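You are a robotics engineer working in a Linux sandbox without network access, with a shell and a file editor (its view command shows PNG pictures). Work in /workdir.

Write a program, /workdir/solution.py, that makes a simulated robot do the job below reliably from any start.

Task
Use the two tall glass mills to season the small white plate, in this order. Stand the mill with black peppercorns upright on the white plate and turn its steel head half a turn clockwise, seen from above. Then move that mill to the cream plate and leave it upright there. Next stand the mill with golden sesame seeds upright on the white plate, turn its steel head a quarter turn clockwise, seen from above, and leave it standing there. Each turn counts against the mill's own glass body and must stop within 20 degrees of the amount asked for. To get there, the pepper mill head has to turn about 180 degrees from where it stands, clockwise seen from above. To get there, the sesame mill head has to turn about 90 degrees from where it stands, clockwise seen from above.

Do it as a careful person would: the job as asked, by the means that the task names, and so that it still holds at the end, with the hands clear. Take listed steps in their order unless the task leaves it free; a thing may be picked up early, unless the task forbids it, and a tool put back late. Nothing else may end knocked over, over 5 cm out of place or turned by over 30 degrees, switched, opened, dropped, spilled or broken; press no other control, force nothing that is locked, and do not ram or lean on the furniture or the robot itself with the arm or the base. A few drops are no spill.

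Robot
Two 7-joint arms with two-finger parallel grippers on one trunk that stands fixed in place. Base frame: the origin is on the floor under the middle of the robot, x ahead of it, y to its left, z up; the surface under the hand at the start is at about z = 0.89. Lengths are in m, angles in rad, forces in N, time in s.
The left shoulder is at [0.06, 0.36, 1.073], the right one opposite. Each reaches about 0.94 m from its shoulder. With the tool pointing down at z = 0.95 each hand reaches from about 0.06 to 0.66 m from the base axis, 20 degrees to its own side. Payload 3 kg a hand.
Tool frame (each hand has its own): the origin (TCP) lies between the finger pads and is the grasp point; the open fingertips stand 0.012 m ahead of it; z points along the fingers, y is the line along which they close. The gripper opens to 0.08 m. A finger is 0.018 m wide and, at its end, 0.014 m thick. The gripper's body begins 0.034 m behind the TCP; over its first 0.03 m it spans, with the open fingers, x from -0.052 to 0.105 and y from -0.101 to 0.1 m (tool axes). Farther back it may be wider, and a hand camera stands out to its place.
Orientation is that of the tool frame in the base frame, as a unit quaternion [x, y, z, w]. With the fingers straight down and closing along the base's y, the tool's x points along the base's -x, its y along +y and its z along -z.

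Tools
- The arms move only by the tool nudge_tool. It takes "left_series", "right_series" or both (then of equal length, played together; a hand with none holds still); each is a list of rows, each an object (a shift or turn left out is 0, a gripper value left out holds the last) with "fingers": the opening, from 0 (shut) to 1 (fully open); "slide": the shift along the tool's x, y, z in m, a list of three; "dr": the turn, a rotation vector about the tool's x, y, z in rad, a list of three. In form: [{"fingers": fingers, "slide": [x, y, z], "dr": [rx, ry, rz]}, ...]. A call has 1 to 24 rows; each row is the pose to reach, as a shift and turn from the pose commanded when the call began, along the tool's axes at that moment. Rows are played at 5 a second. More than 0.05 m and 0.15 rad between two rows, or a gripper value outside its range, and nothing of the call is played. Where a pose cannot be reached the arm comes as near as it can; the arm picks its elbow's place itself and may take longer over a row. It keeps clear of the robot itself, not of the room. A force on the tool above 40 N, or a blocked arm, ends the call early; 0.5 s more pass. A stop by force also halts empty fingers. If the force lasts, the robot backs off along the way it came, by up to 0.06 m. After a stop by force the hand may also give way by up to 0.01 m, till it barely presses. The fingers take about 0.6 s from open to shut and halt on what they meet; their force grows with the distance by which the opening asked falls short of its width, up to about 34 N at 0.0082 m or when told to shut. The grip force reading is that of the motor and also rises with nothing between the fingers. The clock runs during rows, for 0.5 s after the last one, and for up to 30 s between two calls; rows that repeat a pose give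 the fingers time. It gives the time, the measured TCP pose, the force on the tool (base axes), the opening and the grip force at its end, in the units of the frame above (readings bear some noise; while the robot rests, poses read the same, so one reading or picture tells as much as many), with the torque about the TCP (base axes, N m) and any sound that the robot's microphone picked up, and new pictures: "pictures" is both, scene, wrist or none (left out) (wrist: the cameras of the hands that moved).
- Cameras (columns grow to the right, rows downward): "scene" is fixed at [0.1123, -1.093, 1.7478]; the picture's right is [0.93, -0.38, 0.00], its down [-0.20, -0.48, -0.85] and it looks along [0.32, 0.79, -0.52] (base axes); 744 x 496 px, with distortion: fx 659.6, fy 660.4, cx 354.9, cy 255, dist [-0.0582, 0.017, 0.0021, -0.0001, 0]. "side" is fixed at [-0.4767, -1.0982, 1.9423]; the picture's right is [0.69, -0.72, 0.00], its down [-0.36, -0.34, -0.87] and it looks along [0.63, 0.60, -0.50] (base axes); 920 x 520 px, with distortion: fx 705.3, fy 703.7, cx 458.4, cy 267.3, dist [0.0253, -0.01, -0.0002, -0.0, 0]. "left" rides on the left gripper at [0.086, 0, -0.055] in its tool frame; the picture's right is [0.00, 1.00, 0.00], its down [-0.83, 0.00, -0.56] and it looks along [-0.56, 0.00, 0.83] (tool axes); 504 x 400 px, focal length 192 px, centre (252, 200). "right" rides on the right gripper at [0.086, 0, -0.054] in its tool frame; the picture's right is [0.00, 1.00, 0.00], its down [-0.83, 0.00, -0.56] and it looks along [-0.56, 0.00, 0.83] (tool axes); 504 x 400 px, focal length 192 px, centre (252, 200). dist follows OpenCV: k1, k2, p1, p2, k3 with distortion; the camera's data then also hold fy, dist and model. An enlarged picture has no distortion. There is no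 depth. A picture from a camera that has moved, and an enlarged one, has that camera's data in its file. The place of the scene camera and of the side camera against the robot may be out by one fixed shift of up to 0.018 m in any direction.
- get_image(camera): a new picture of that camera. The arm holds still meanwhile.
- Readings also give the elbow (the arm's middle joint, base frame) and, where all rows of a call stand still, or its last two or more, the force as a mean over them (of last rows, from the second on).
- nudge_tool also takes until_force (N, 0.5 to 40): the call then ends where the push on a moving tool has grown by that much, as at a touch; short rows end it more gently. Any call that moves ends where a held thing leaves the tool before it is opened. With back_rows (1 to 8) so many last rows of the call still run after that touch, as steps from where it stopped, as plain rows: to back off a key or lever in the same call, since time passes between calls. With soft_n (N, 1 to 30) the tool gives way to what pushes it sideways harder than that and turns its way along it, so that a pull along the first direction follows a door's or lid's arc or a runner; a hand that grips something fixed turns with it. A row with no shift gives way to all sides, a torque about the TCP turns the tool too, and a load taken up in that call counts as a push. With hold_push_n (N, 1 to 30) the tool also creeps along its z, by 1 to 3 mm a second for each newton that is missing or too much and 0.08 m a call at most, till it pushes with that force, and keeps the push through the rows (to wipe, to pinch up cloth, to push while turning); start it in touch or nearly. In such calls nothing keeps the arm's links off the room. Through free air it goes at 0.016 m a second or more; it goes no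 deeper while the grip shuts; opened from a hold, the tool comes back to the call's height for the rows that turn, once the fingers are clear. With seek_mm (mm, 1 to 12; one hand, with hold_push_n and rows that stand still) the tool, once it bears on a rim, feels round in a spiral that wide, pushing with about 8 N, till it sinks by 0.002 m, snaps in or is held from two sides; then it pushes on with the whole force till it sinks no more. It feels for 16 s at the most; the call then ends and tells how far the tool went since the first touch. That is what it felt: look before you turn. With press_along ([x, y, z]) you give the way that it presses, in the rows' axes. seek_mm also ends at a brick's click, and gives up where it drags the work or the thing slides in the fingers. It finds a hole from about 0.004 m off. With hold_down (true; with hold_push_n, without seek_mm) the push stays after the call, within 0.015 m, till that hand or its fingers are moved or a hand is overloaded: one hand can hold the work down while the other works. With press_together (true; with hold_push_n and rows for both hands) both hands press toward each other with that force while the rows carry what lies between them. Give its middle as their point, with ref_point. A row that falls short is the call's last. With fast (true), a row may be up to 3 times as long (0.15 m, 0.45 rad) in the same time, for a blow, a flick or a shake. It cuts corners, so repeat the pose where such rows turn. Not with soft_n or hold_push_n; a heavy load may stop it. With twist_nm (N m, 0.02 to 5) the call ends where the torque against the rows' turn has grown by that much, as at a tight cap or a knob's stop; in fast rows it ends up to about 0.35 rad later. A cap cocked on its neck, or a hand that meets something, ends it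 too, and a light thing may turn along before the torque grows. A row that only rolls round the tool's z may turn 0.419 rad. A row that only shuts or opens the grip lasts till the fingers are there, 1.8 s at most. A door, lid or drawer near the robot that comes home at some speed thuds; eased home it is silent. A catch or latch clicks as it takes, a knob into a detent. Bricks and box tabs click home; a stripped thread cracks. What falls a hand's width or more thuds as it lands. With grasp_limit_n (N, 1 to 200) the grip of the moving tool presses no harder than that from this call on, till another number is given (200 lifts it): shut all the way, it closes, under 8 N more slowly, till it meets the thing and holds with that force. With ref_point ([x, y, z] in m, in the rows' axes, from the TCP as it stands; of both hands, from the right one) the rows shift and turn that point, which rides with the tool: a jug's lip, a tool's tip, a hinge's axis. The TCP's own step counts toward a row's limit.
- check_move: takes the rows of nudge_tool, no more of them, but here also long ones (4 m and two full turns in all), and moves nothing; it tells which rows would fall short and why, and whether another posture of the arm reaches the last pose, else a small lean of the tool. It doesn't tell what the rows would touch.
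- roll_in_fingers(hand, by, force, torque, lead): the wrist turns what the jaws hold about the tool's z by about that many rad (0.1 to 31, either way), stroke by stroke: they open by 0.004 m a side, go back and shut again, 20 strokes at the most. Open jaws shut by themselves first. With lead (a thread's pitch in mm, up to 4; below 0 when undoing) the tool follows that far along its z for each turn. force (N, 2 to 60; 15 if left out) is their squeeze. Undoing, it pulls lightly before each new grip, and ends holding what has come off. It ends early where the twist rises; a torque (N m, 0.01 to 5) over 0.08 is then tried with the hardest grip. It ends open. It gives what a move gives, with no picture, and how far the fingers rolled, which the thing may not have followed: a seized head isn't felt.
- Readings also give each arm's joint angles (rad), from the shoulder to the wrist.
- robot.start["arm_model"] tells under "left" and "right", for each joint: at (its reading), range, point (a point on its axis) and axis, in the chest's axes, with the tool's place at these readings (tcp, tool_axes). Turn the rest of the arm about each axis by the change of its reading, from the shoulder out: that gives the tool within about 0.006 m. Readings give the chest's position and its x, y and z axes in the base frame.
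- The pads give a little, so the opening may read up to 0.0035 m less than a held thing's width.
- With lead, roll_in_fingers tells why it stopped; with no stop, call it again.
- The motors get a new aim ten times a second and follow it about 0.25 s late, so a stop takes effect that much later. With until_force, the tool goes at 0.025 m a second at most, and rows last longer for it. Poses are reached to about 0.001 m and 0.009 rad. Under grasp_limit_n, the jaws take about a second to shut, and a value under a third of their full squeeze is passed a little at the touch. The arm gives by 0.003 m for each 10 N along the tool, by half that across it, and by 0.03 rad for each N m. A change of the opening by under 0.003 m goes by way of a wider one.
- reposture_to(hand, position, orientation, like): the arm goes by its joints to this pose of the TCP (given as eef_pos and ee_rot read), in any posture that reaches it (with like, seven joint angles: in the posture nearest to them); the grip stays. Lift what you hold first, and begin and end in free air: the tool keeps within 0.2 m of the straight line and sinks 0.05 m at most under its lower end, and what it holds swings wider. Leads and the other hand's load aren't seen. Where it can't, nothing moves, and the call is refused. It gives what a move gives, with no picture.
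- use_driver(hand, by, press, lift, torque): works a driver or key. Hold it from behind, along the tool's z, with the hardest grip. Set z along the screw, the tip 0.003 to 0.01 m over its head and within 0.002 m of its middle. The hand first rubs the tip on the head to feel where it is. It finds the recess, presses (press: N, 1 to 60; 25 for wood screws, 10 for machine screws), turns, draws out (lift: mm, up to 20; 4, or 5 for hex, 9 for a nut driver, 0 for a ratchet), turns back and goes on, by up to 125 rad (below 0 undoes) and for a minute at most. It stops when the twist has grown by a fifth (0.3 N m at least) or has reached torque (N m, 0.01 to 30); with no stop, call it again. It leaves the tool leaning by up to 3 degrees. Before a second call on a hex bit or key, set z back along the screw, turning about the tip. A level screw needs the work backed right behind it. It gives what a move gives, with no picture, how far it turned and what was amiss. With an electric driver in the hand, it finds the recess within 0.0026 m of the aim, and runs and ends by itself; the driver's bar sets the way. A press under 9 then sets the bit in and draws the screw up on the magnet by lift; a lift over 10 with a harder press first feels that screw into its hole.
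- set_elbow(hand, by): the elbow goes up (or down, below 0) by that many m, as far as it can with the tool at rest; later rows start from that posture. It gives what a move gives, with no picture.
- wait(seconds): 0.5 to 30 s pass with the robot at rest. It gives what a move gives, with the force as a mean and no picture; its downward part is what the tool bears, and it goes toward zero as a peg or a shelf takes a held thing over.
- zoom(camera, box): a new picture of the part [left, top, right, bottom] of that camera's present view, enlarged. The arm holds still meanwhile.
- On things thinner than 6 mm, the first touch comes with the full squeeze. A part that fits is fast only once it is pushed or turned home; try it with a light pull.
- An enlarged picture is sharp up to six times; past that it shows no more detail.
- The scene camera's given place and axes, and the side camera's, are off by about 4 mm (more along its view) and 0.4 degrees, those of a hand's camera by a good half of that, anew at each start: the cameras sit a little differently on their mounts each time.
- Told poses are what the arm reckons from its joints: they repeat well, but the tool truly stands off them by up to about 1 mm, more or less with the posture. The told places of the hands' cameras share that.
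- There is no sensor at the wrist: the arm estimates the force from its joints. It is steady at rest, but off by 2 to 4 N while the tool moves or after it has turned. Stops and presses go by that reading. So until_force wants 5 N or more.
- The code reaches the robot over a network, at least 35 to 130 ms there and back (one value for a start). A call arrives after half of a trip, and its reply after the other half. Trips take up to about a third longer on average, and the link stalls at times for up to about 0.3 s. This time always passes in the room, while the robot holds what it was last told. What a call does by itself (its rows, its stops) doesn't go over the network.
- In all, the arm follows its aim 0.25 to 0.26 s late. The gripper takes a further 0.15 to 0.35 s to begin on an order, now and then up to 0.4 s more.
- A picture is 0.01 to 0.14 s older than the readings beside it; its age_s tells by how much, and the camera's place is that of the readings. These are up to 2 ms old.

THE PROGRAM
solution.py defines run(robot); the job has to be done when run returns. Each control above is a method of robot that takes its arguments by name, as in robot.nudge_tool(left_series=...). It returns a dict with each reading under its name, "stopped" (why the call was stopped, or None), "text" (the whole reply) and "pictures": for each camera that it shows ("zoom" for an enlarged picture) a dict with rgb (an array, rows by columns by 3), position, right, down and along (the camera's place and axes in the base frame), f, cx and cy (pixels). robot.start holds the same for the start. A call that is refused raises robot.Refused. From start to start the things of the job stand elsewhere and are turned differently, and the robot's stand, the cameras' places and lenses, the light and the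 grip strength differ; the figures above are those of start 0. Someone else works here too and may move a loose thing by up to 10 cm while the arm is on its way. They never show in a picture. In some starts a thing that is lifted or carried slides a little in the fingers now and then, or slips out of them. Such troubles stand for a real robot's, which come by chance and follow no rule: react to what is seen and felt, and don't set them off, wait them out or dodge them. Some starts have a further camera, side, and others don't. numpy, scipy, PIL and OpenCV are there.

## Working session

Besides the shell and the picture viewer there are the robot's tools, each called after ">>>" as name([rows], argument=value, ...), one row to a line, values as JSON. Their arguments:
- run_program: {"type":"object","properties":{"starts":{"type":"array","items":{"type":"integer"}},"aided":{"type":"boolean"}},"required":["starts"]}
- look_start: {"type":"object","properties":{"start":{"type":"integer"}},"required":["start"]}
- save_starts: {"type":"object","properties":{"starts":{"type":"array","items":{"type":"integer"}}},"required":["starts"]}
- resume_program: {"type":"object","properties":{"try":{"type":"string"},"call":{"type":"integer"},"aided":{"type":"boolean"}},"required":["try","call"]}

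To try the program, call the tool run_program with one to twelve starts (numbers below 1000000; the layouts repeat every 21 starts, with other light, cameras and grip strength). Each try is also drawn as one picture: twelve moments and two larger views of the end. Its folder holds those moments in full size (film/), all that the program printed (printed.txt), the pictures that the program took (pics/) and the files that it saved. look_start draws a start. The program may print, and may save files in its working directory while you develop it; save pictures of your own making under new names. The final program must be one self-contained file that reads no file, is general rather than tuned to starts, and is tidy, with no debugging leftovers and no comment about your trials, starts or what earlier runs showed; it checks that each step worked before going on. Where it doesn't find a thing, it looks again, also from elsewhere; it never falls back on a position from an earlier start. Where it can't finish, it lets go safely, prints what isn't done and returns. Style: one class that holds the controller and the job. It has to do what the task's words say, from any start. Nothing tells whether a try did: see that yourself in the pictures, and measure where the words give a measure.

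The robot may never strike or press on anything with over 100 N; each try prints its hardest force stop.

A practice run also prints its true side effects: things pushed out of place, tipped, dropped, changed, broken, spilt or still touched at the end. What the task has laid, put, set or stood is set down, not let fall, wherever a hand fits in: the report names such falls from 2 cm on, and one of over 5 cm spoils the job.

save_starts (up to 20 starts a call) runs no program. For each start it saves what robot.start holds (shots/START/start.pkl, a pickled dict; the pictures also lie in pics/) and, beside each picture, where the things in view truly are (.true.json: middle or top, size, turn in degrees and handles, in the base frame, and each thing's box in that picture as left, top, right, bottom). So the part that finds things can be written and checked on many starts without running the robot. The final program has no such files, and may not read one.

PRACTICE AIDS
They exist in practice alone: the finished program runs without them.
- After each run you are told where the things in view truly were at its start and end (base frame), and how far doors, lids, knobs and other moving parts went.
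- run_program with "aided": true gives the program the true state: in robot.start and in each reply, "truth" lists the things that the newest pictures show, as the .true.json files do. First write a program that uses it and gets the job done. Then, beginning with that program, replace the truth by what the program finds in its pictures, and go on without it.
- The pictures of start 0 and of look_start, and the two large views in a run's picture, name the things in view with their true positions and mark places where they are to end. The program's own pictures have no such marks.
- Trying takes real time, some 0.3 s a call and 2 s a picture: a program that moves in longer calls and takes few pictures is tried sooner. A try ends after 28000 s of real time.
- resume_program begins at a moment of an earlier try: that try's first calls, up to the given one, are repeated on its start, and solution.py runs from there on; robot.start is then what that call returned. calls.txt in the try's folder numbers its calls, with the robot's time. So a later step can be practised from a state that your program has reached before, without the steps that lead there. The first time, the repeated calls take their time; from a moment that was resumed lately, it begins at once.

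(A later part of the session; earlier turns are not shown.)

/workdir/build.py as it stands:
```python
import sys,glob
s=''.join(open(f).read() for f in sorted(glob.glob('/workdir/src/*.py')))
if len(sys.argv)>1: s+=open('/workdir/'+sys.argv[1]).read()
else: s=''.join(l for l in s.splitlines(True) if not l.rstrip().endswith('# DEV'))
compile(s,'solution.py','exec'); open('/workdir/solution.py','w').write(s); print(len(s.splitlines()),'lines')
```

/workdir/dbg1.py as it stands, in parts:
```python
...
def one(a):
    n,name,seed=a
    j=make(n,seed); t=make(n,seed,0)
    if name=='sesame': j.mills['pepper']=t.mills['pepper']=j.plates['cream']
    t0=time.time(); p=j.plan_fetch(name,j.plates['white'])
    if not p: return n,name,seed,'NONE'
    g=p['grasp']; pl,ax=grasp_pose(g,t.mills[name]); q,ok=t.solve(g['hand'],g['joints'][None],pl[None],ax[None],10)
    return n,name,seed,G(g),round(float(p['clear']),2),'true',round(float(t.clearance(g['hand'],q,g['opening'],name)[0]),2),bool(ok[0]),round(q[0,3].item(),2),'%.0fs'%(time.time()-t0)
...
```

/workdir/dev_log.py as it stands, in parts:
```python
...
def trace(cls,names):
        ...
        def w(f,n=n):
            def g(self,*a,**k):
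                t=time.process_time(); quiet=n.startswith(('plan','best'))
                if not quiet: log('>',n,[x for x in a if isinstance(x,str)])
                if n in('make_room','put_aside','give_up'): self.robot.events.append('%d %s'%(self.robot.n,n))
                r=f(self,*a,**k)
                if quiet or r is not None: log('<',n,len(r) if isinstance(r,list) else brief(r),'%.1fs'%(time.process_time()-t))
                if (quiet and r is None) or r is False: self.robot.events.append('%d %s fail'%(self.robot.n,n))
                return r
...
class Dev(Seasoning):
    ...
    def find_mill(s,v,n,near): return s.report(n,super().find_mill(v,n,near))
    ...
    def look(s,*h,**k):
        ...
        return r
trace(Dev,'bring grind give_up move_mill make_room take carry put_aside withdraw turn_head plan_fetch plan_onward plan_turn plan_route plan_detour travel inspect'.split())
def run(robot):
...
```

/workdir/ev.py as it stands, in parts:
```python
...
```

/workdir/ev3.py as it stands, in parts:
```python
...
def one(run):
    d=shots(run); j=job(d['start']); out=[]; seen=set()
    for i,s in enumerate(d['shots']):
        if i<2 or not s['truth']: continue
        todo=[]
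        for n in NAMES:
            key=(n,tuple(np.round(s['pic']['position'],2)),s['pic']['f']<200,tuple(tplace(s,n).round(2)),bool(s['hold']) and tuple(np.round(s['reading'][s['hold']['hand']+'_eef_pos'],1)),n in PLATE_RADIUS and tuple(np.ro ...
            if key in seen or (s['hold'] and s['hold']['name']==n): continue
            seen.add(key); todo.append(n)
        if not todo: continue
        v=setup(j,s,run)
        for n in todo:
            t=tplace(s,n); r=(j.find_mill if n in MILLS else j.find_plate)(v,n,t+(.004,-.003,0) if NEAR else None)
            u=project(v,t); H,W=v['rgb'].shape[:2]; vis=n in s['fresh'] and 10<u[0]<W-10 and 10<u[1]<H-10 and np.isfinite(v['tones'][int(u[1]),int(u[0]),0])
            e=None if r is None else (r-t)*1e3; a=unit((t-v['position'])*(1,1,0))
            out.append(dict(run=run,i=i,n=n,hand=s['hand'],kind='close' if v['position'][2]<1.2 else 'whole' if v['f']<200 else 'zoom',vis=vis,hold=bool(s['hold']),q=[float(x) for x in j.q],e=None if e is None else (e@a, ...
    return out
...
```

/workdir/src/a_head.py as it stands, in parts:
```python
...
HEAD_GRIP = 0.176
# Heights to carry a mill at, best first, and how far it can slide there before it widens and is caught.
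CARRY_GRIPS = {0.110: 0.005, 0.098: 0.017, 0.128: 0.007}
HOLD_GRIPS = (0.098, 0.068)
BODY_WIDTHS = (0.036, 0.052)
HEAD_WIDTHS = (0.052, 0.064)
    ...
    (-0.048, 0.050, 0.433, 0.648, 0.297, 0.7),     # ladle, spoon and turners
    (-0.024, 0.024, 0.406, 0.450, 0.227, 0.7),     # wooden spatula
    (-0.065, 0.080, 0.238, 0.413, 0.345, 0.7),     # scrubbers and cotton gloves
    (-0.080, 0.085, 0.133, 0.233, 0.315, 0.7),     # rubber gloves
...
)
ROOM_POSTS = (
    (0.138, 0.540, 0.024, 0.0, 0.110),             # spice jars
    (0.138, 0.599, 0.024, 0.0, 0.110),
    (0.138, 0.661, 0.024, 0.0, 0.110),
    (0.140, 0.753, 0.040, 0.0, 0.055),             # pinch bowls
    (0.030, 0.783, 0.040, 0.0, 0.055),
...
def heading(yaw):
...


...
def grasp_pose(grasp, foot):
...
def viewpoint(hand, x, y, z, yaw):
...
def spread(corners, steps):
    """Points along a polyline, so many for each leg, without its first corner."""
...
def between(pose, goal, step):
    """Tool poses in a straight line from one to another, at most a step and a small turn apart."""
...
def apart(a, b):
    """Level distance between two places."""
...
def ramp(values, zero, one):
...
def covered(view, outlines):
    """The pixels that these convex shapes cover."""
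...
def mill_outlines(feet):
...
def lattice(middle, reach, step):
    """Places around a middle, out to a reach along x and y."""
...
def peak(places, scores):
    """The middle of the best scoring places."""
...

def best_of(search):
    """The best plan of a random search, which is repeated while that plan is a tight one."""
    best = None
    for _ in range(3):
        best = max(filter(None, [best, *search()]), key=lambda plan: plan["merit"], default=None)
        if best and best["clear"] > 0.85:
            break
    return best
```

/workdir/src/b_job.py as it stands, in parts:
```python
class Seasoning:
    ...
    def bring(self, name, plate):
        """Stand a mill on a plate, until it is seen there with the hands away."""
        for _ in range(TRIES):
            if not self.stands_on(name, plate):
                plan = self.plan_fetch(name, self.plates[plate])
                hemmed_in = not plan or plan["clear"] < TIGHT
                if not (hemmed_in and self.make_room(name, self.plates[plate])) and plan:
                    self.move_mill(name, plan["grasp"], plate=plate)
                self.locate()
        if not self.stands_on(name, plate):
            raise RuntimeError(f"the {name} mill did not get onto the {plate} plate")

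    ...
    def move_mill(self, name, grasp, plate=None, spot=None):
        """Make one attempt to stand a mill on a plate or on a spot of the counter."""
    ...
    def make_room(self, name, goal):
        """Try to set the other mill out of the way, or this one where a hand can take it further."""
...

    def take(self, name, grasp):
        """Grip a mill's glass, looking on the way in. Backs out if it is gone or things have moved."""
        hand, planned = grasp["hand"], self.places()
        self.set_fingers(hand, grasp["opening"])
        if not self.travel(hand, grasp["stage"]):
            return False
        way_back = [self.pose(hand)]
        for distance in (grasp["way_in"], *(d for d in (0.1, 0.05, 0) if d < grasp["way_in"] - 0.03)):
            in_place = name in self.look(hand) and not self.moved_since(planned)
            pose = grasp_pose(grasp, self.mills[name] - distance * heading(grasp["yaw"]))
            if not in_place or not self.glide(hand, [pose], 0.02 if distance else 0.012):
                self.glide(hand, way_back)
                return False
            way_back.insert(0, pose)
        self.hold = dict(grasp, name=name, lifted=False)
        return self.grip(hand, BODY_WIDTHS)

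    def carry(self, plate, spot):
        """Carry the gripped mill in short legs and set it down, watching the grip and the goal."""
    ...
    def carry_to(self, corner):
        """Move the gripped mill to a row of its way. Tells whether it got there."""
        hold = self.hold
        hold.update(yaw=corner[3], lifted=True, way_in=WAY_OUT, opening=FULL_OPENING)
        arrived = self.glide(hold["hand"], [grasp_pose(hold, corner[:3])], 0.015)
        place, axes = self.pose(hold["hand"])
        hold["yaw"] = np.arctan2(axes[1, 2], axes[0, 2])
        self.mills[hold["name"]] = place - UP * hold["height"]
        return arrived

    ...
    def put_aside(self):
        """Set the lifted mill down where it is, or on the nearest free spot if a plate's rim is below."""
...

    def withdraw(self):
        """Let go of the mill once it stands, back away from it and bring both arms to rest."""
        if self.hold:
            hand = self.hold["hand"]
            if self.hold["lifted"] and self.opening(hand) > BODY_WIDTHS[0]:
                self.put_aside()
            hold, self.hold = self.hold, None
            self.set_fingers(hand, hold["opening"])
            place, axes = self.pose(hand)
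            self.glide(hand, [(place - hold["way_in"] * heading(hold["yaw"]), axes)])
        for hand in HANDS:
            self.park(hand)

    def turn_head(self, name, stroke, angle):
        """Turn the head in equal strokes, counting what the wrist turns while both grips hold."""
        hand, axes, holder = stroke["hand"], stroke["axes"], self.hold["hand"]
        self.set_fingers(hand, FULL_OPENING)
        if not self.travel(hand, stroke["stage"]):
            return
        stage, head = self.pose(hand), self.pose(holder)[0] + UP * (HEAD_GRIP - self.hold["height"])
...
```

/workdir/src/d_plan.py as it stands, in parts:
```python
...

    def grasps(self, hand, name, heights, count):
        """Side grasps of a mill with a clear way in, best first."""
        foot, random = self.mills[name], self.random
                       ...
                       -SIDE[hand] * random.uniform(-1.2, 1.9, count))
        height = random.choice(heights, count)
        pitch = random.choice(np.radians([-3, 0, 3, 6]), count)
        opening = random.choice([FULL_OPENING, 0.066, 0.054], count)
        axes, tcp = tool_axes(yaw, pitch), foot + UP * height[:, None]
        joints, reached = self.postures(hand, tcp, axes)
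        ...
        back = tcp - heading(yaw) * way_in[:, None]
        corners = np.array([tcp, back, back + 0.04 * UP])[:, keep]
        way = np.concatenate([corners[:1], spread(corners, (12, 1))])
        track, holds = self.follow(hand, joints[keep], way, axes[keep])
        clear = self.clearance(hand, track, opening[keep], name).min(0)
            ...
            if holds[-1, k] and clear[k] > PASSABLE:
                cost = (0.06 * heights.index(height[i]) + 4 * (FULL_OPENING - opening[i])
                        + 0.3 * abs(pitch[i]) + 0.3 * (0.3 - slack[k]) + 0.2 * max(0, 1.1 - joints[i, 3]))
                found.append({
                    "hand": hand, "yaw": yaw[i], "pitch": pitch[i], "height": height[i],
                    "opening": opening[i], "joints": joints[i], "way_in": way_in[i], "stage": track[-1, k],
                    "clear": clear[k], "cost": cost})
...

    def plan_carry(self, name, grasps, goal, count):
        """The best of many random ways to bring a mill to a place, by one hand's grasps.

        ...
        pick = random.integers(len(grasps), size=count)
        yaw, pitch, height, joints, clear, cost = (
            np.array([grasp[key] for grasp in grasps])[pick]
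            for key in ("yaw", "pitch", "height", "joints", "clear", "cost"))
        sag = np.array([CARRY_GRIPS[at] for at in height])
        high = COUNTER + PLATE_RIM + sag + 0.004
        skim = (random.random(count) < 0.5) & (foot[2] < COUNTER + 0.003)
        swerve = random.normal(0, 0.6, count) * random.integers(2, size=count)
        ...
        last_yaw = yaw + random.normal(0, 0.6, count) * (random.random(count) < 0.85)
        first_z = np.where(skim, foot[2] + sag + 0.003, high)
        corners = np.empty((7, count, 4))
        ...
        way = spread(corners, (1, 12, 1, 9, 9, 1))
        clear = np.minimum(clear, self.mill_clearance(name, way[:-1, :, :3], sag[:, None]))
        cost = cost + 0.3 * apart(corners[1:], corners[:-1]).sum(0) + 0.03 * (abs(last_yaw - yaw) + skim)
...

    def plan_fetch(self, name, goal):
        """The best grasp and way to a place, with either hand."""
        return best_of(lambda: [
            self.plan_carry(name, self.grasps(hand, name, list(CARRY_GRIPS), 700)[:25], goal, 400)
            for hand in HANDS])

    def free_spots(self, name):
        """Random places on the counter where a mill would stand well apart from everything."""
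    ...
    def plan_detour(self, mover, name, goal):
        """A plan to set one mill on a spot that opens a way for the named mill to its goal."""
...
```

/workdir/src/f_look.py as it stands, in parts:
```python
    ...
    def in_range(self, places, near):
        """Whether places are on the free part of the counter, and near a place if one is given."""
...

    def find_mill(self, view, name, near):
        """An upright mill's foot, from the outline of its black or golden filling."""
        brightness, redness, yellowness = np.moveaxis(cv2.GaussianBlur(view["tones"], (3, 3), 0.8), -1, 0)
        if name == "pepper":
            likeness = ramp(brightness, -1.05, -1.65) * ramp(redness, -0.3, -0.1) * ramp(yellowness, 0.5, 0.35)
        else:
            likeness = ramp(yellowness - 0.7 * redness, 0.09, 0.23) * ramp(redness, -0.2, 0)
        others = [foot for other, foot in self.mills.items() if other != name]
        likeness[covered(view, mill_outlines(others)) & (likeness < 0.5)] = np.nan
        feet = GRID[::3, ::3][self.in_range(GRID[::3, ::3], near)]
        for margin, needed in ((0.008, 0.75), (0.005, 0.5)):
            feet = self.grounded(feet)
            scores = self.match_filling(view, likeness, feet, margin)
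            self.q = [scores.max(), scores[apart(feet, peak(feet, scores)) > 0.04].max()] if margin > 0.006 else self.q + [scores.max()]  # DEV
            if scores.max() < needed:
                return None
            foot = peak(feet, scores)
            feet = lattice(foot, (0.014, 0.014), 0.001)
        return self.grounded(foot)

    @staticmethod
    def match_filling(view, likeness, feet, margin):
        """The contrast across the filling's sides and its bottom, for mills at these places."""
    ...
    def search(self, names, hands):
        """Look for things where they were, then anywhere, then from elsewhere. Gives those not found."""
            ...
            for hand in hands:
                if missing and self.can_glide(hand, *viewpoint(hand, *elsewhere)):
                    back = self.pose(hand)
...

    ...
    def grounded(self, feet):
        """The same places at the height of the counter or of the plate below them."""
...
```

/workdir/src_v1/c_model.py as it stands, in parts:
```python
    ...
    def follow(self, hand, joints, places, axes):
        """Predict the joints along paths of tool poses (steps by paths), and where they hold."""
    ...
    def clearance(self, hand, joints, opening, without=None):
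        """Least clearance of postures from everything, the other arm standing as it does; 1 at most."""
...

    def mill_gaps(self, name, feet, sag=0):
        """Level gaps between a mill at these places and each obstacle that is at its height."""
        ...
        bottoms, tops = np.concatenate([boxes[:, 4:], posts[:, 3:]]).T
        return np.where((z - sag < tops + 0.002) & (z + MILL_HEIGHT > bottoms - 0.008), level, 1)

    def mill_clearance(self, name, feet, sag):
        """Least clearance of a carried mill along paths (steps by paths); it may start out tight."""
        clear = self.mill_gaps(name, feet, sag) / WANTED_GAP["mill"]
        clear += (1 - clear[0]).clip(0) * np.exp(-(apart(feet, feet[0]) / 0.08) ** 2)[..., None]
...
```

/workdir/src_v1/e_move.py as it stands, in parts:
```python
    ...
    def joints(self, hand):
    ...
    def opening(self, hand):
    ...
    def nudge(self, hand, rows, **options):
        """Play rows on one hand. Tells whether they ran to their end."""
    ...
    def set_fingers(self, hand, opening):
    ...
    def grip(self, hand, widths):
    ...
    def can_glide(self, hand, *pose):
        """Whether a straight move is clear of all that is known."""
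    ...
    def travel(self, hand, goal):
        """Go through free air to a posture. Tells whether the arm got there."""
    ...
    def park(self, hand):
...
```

```bash
cd /workdir && export OMP_NUM_THREADS=1 && cat > ed.py <<'EOF'
def sub(f,a,b):
    f='/workdir/src/'+{'a':'a_head','b':'b_job','c':'c_model','d':'d_plan','e':'e_move','f':'f_look'}[f]+'.py'
    s=open(f).read(); assert s.count(a)==1,(f,a,s.count(a)); open(f,'w').write(s.replace(a,b))
def meth(f,name,new):
    """replace a whole method"""
    import re
    f='/workdir/src/'+{'a':'a_head','b':'b_job','c':'c_model','d':'d_plan','e':'e_move','f':'f_look'}[f]+'.py'
    s=open(f).read(); m=re.search(r'    def %s\(.*?\n(?=\n    [^ ]|\n\Z|\Z)'%name,s,re.S); assert m,name
    open(f,'w').write(s[:m.start()]+new+s[m.end()+(0 if new else 1):])
EOF
python - <<'EOF'
from ed import *
sub('a','''    (-0.024, 0.024, 0.406, 0.450, 0.227, 0.7),     # wooden spatula
''','')
sub('a','''ROOM_POSTS = (
''','''ROOM_POSTS = (
    (-0.016, 0.441, 0.010, 0.227, 0.7),            # hanging wooden spatula
    (0.000, 0.428, 0.010, 0.227, 0.7),
    (0.016, 0.415, 0.010, 0.227, 0.7),
''')
sub('a','''# Heights to carry a mill at, best first, and how far it can slide there before it widens and is caught.
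CARRY_GRIPS = {0.110: 0.005, 0.098: 0.017, 0.128: 0.007}
HOLD_GRIPS = (0.098, 0.068)
''','''# Heights to grip a mill at, best first, each with its least lift. That keeps a carried mill
# off the counter even if it slides in the fingers, until it widens and is caught.
CARRY_GRIPS = ((0.111, 0.009), (0.128, 0.010))
HOLD_GRIPS = ((0.098, 0.0), (0.068, 0.0))
''')
sub('d','def grasps(self, hand, name, heights, count):','def grasps(self, hand, name, grips, count):')
sub('d','''        height = random.choice(heights, count)
        pitch = random.choice(np.radians([-3, 0, 3, 6]), count)
''','''        rank = random.integers(len(grips), size=count)
        height, lift = np.array(grips)[rank].T
        pitch = random.choice(np.radians([-6, -3, 0, 3, 6]), count)
''')
sub('d','''        corners = np.array([tcp, back, back + 0.04 * UP])[:, keep]
        way = np.concatenate([corners[:1], spread(corners, (12, 1))])
''','''        way = spread([tcp, tcp + UP * lift[:, None], tcp, back, back + 0.04 * UP], (1, 1, 12, 1))[:, keep]
''')
sub('d','0.06 * heights.index(height[i])','0.06 * rank[i]')
sub('d','"height": height[i],\n','"height": height[i], "lift": lift[i],\n')
sub('d','''        yaw, pitch, height, joints, clear, cost = (
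            np.array([grasp[key] for grasp in grasps])[pick]
            for key in ("yaw", "pitch", "height", "joints", "clear", "cost"))
        sag = np.array([CARRY_GRIPS[at] for at in height])
        high = COUNTER + PLATE_RIM + sag + 0.004
''','''        yaw, pitch, height, lift, joints, clear, cost = (
            np.array([grasp[key] for grasp in grasps])[pick]
            for key in ("yaw", "pitch", "height", "lift", "joints", "clear", "cost"))
        high = COUNTER + PLATE_RIM + lift + 0.002
''')
sub('d','foot[2] + sag + 0.003','foot[2] + lift')
sub('d','sag[:, None]))','lift[:, None]))')
sub('d','list(CARRY_GRIPS)','CARRY_GRIPS')
sub('c','def mill_gaps(self, name, feet, sag=0):','def mill_gaps(self, name, feet, lift=0):')
sub('c','(z - sag < tops + 0.002)','(z - lift < tops)')
sub('c','def mill_clearance(self, name, feet, sag):','def mill_clearance(self, name, feet, lift):')
sub('c','self.mill_gaps(name, feet, sag)','self.mill_gaps(name, feet, lift)')
meth('d','plan_fetch','''    def plan_fetch(self, name, goal):
        """The best grasp and way to a place, with either hand."""
        return best_of(lambda: [
            self.plan_carry(name, self.grasps(hand, name, CARRY_GRIPS, 700)[:25], goal, 400) for hand in HANDS])
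''')
meth('d','plan_detour','''    def plan_detour(self, name, goal, to_beat):
        """A plan to set either mill on a spot that opens a clearer way for the named one to its goal."""
        best = None
        for mover in (OTHER[name], name):
            home = self.mills[mover]
            if mover != name and home[2] > COUNTER:
                continue
            for spot in sorted(self.free_spots(mover)[:8], key=lambda spot: apart(spot, home)):
                self.mills[mover] = spot
                onward = self.plan_fetch(name, goal)
                self.mills[mover] = home
                plan = clear_of(onward) > to_beat and self.plan_fetch(mover, spot)
                if clear_of(plan) > to_beat:
                    best, to_beat = dict(plan, name=mover, spot=spot), min(onward["clear"], plan["clear"])
                    if to_beat > GOOD:
                        return best
        return best
''')
sub('a','''def best_of(search):''','''def clear_of(plan):
    return plan["clear"] if plan else -1


def best_of(search):''')
sub('a','if best and best["clear"] > 0.85:','if clear_of(best) > 0.85:')
sub('b','''                hemmed_in = not plan or plan["clear"] < TIGHT
                if not (hemmed_in and self.make_room(name, self.plates[plate])) and plan:
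                    self.move_mill(name, plan["grasp"], plate=plate)
''','''                detour = clear_of(plan) < TIGHT and self.plan_detour(name, self.plates[plate], clear_of(plan) + 0.2)
                if detour:
                    self.move_mill(detour["name"], detour["grasp"], spot=detour["spot"])
                elif plan:
                    self.move_mill(name, plan["grasp"], plate=plate)
''')
meth('b','make_room','')
meth('b','take','''    def take(self, name, grasp):
        """Grip a mill's glass, looking on the way in. Backs out if it has moved or the way is barred."""
        hand, planned = grasp["hand"], self.mills[name]
        self.set_fingers(hand, grasp["opening"])
        if not self.travel(hand, grasp["stage"]):
            return False
        way_back, needed = [self.pose(hand)], min(grasp["clear"] - 0.3, TIGHT)
        for distance in (grasp["way_in"], *(d for d in (0.1, 0.05, 0) if d < grasp["way_in"] - 0.03)):
            in_place = name in self.look(hand) and apart(self.mills[name], planned) < 0.02
            pose, last = (grasp_pose(grasp, self.mills[name] - far * heading(grasp["yaw"])) for far in (distance, 0))
            if not (in_place and self.glide_clearance(hand, [pose, last], name) > needed
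                    and self.glide(hand, [pose], 0.02 if distance else 0.012)):
                self.glide(hand, way_back)
                return False
            way_back.insert(0, pose)
        self.hold = dict(grasp, name=name, lifted=False, ease=0)
        return self.grip(hand, BODY_WIDTHS)
''')
sub('b','lifted=True, way_in=WAY_OUT','lifted=True, ease=0.004, way_in=WAY_OUT')
meth('b','withdraw','''    def withdraw(self):
        """Let go of the mill once it stands, back away from it and bring both arms to rest."""
        if self.hold:
            if self.hold["lifted"] and self.opening(self.hold["hand"]) > BODY_WIDTHS[0]:
                self.put_aside()
            self.let_go()
        for hand in HANDS:
            self.park(hand)

    def let_go(self):
        """Loosen the fingers and ease them down, so that they don't drag the mill by its collar, then leave."""
        hold, self.hold = self.hold, None
        hand = hold["hand"]
        place, axes = self.pose(hand)
        self.set_fingers(hand, min(self.opening(hand) + 0.005, FULL_OPENING))
        self.glide(hand, [(place - hold["ease"] * UP, axes)], 0.002)
        self.set_fingers(hand, hold["opening"])
        self.glide(hand, [(place - hold["way_in"] * heading(hold["yaw"]), axes)])
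''')
meth('e','glide','''    def path(self, hand, poses, step):
        """Closely spaced tool poses in straight lines from the present one through these."""
        corners = [self.pose(hand), *poses]
        return [pose for start, end in zip(corners, poses) for pose in between(start, end, step)]

    def glide(self, hand, poses, step=0.025, **options):
        """Move a tool in straight lines through poses, by a step for each row. Tells whether it got there."""
        path = self.path(hand, poses, step)
        for first in range(0, len(path), 24):
            (place, axes), part = self.pose(hand), path[first:first + 24]
            rows = [{"slide": ((goal - place) @ axes).tolist(),
                     "dr": Rotation.from_matrix(axes.T @ goal_axes).as_rotvec().tolist()}
                    for goal, goal_axes in part]
            if not self.nudge(hand, rows, **options) or np.linalg.norm(self.pose(hand)[0] - part[-1][0]) > 0.006:
                return False
        return True
''')
meth('e','can_glide','''    def glide_clearance(self, hand, poses, without=None):
        """Least clearance of such a move from all that is known; -1 where the arm can't make it."""
        places, axes = (np.array(part)[:, None] for part in zip(*self.path(hand, poses, 0.02)))
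        track, holds = self.follow(hand, self.joints(hand)[None], places, axes)
        return self.clearance(hand, track, self.opening(hand), without).min() if holds.all() else -1
''')
sub('f','self.can_glide(hand, *viewpoint(hand, *elsewhere))','(self.sink is None or self.glide_clearance(hand, [viewpoint(hand, *elsewhere)]) > GOOD)')
meth('f','find_mill','''    def find_mill(self, view, name, near):
        """An upright mill's foot, from the outline of its filling. Less will do where it is expected."""
        brightness, redness, yellowness = np.moveaxis(cv2.GaussianBlur(view["tones"], (3, 3), 0.8), -1, 0)
        if name == "pepper":
            likeness = ramp(brightness, -1.0, -1.6) * ramp(redness, -0.3, -0.1) * ramp(yellowness, 0.5, 0.35)
        else:
            likeness = ramp(yellowness - 0.7 * redness, 0.09, 0.23) * ramp(redness, -0.2, 0)
        others = [foot for other, foot in self.mills.items() if other != name]
        likeness[covered(view, mill_outlines(others)) & (likeness < 0.5)] = np.nan
        feet = self.grounded(GRID[::3, ::3][self.in_range(GRID[::3, ::3], near)])
        scores = self.match_filling(view, likeness, feet, 0.008)
        foot = peak(feet, scores)
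        self.q = [scores.max(), scores[apart(feet, foot) > 0.04].max()]  # DEV
        if scores.max() < (0.62 if near is not None and apart(foot, near) < 0.012 else 0.75):
            return None
        feet = self.grounded(lattice(foot, (0.014, 0.014), 0.001))
        scores = self.match_filling(view, likeness, feet, 0.005)
        self.q += [scores.max()]  # DEV
        return self.grounded(peak(feet, scores)) if scores.max() > 0.45 else None
''')
EOF
python build.py dev_log.py && python ev3.py pepper,sesame near && python dbg1.py
```

```text
1214 lines
pepper whole ok 18 q [0.72 0.8  0.92] 2nd max 0.54 range [ 5.1  6.8 16.8] lat [3.6 9.6]
   miss 0 [] BAD 0 []
pepper zoom ok 75 q [0.65 0.91 1.  ] 2nd max 0.60 range [ 0.2  3.9 11. ] lat [2.1 8.1]
   miss 1 [('115', 4, 0.74)] BAD 0 []
pepper close ok 93 q [0.68 0.85 0.99] 2nd max 0.66 range [-0.4  2.3  5. ] lat [1.3 5.5]
   miss 0 [] BAD 0 []
sesame whole ok 23 q [0.8  0.82 0.94] 2nd max 0.56 range [ 8.4  7.2 19.6] lat [2.5 6.1]
   miss 1 [('109', 3, 0.28)] BAD 0 []
sesame zoom ok 83 q [0.72 0.93 1.  ] 2nd max 0.61 range [ 2.1  6.  13.8] lat [2.2 6.5]
   miss 1 [('109', 5, 0.44)] BAD 0 []
sesame close ok 107 q [0.65 0.9  1.  ] 2nd max 0.60 range [0.4 2.7 8.6] lat [1.6 5.1]
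   miss 5 [('0', 8, 0.57), ('0', 17, 0.3), ('115', 45, 0.39), ('115', 46, 0.18), ('115', 47, 0.0)] BAD 0 []
1 sesame 0 l10/-3/111/80 0.08 true 0.3 True 0.78 1s
1 sesame 1 l16/0/111/66 0.32 true 0.35 True 0.62 2s
1 sesame 2 r6/-3/111/80 0.23 true -0.07 True 0.71 2s
1 sesame 3 l12/0/111/66 0.47 true 0.46 True 0.73 2s
1 sesame 4 l13/-3/111/80 0.24 true 0.35 True 0.7 2s
10 pepper 0 l-0/3/128/54 0.42 true -0.24 True 1.11 2s
10 pepper 1 r-20/6/128/54 0.19 true 0.19 True 0.78 1s
10 pepper 2 r-22/6/128/54 0.19 true 0.19 True 0.72 1s
10 pepper 3 r-9/0/128/54 0.28 true 0.24 True 0.99 2s
10 pepper 4 l-7/6/128/54 0.51 true 0.53 True 1.02 2s
18 pepper 0 l-8/3/128/54 0.3 true 0.38 True 1.08 1s
18 pepper 1 l-7/6/128/54 0.37 true 0.52 True 1.04 1s
18 pepper 2 NONE
18 pepper 3 l1/-6/128/54 0.89 true -0.19 True 1.08 0s
18 pepper 4 r-17/6/128/54 0.25 true 0.2 True 0.86 1s
8 pepper 0 NONE
8 pepper 1 NONE
8 pepper 2 NONE
8 pepper 3 NONE
8 pepper 4 NONE
```

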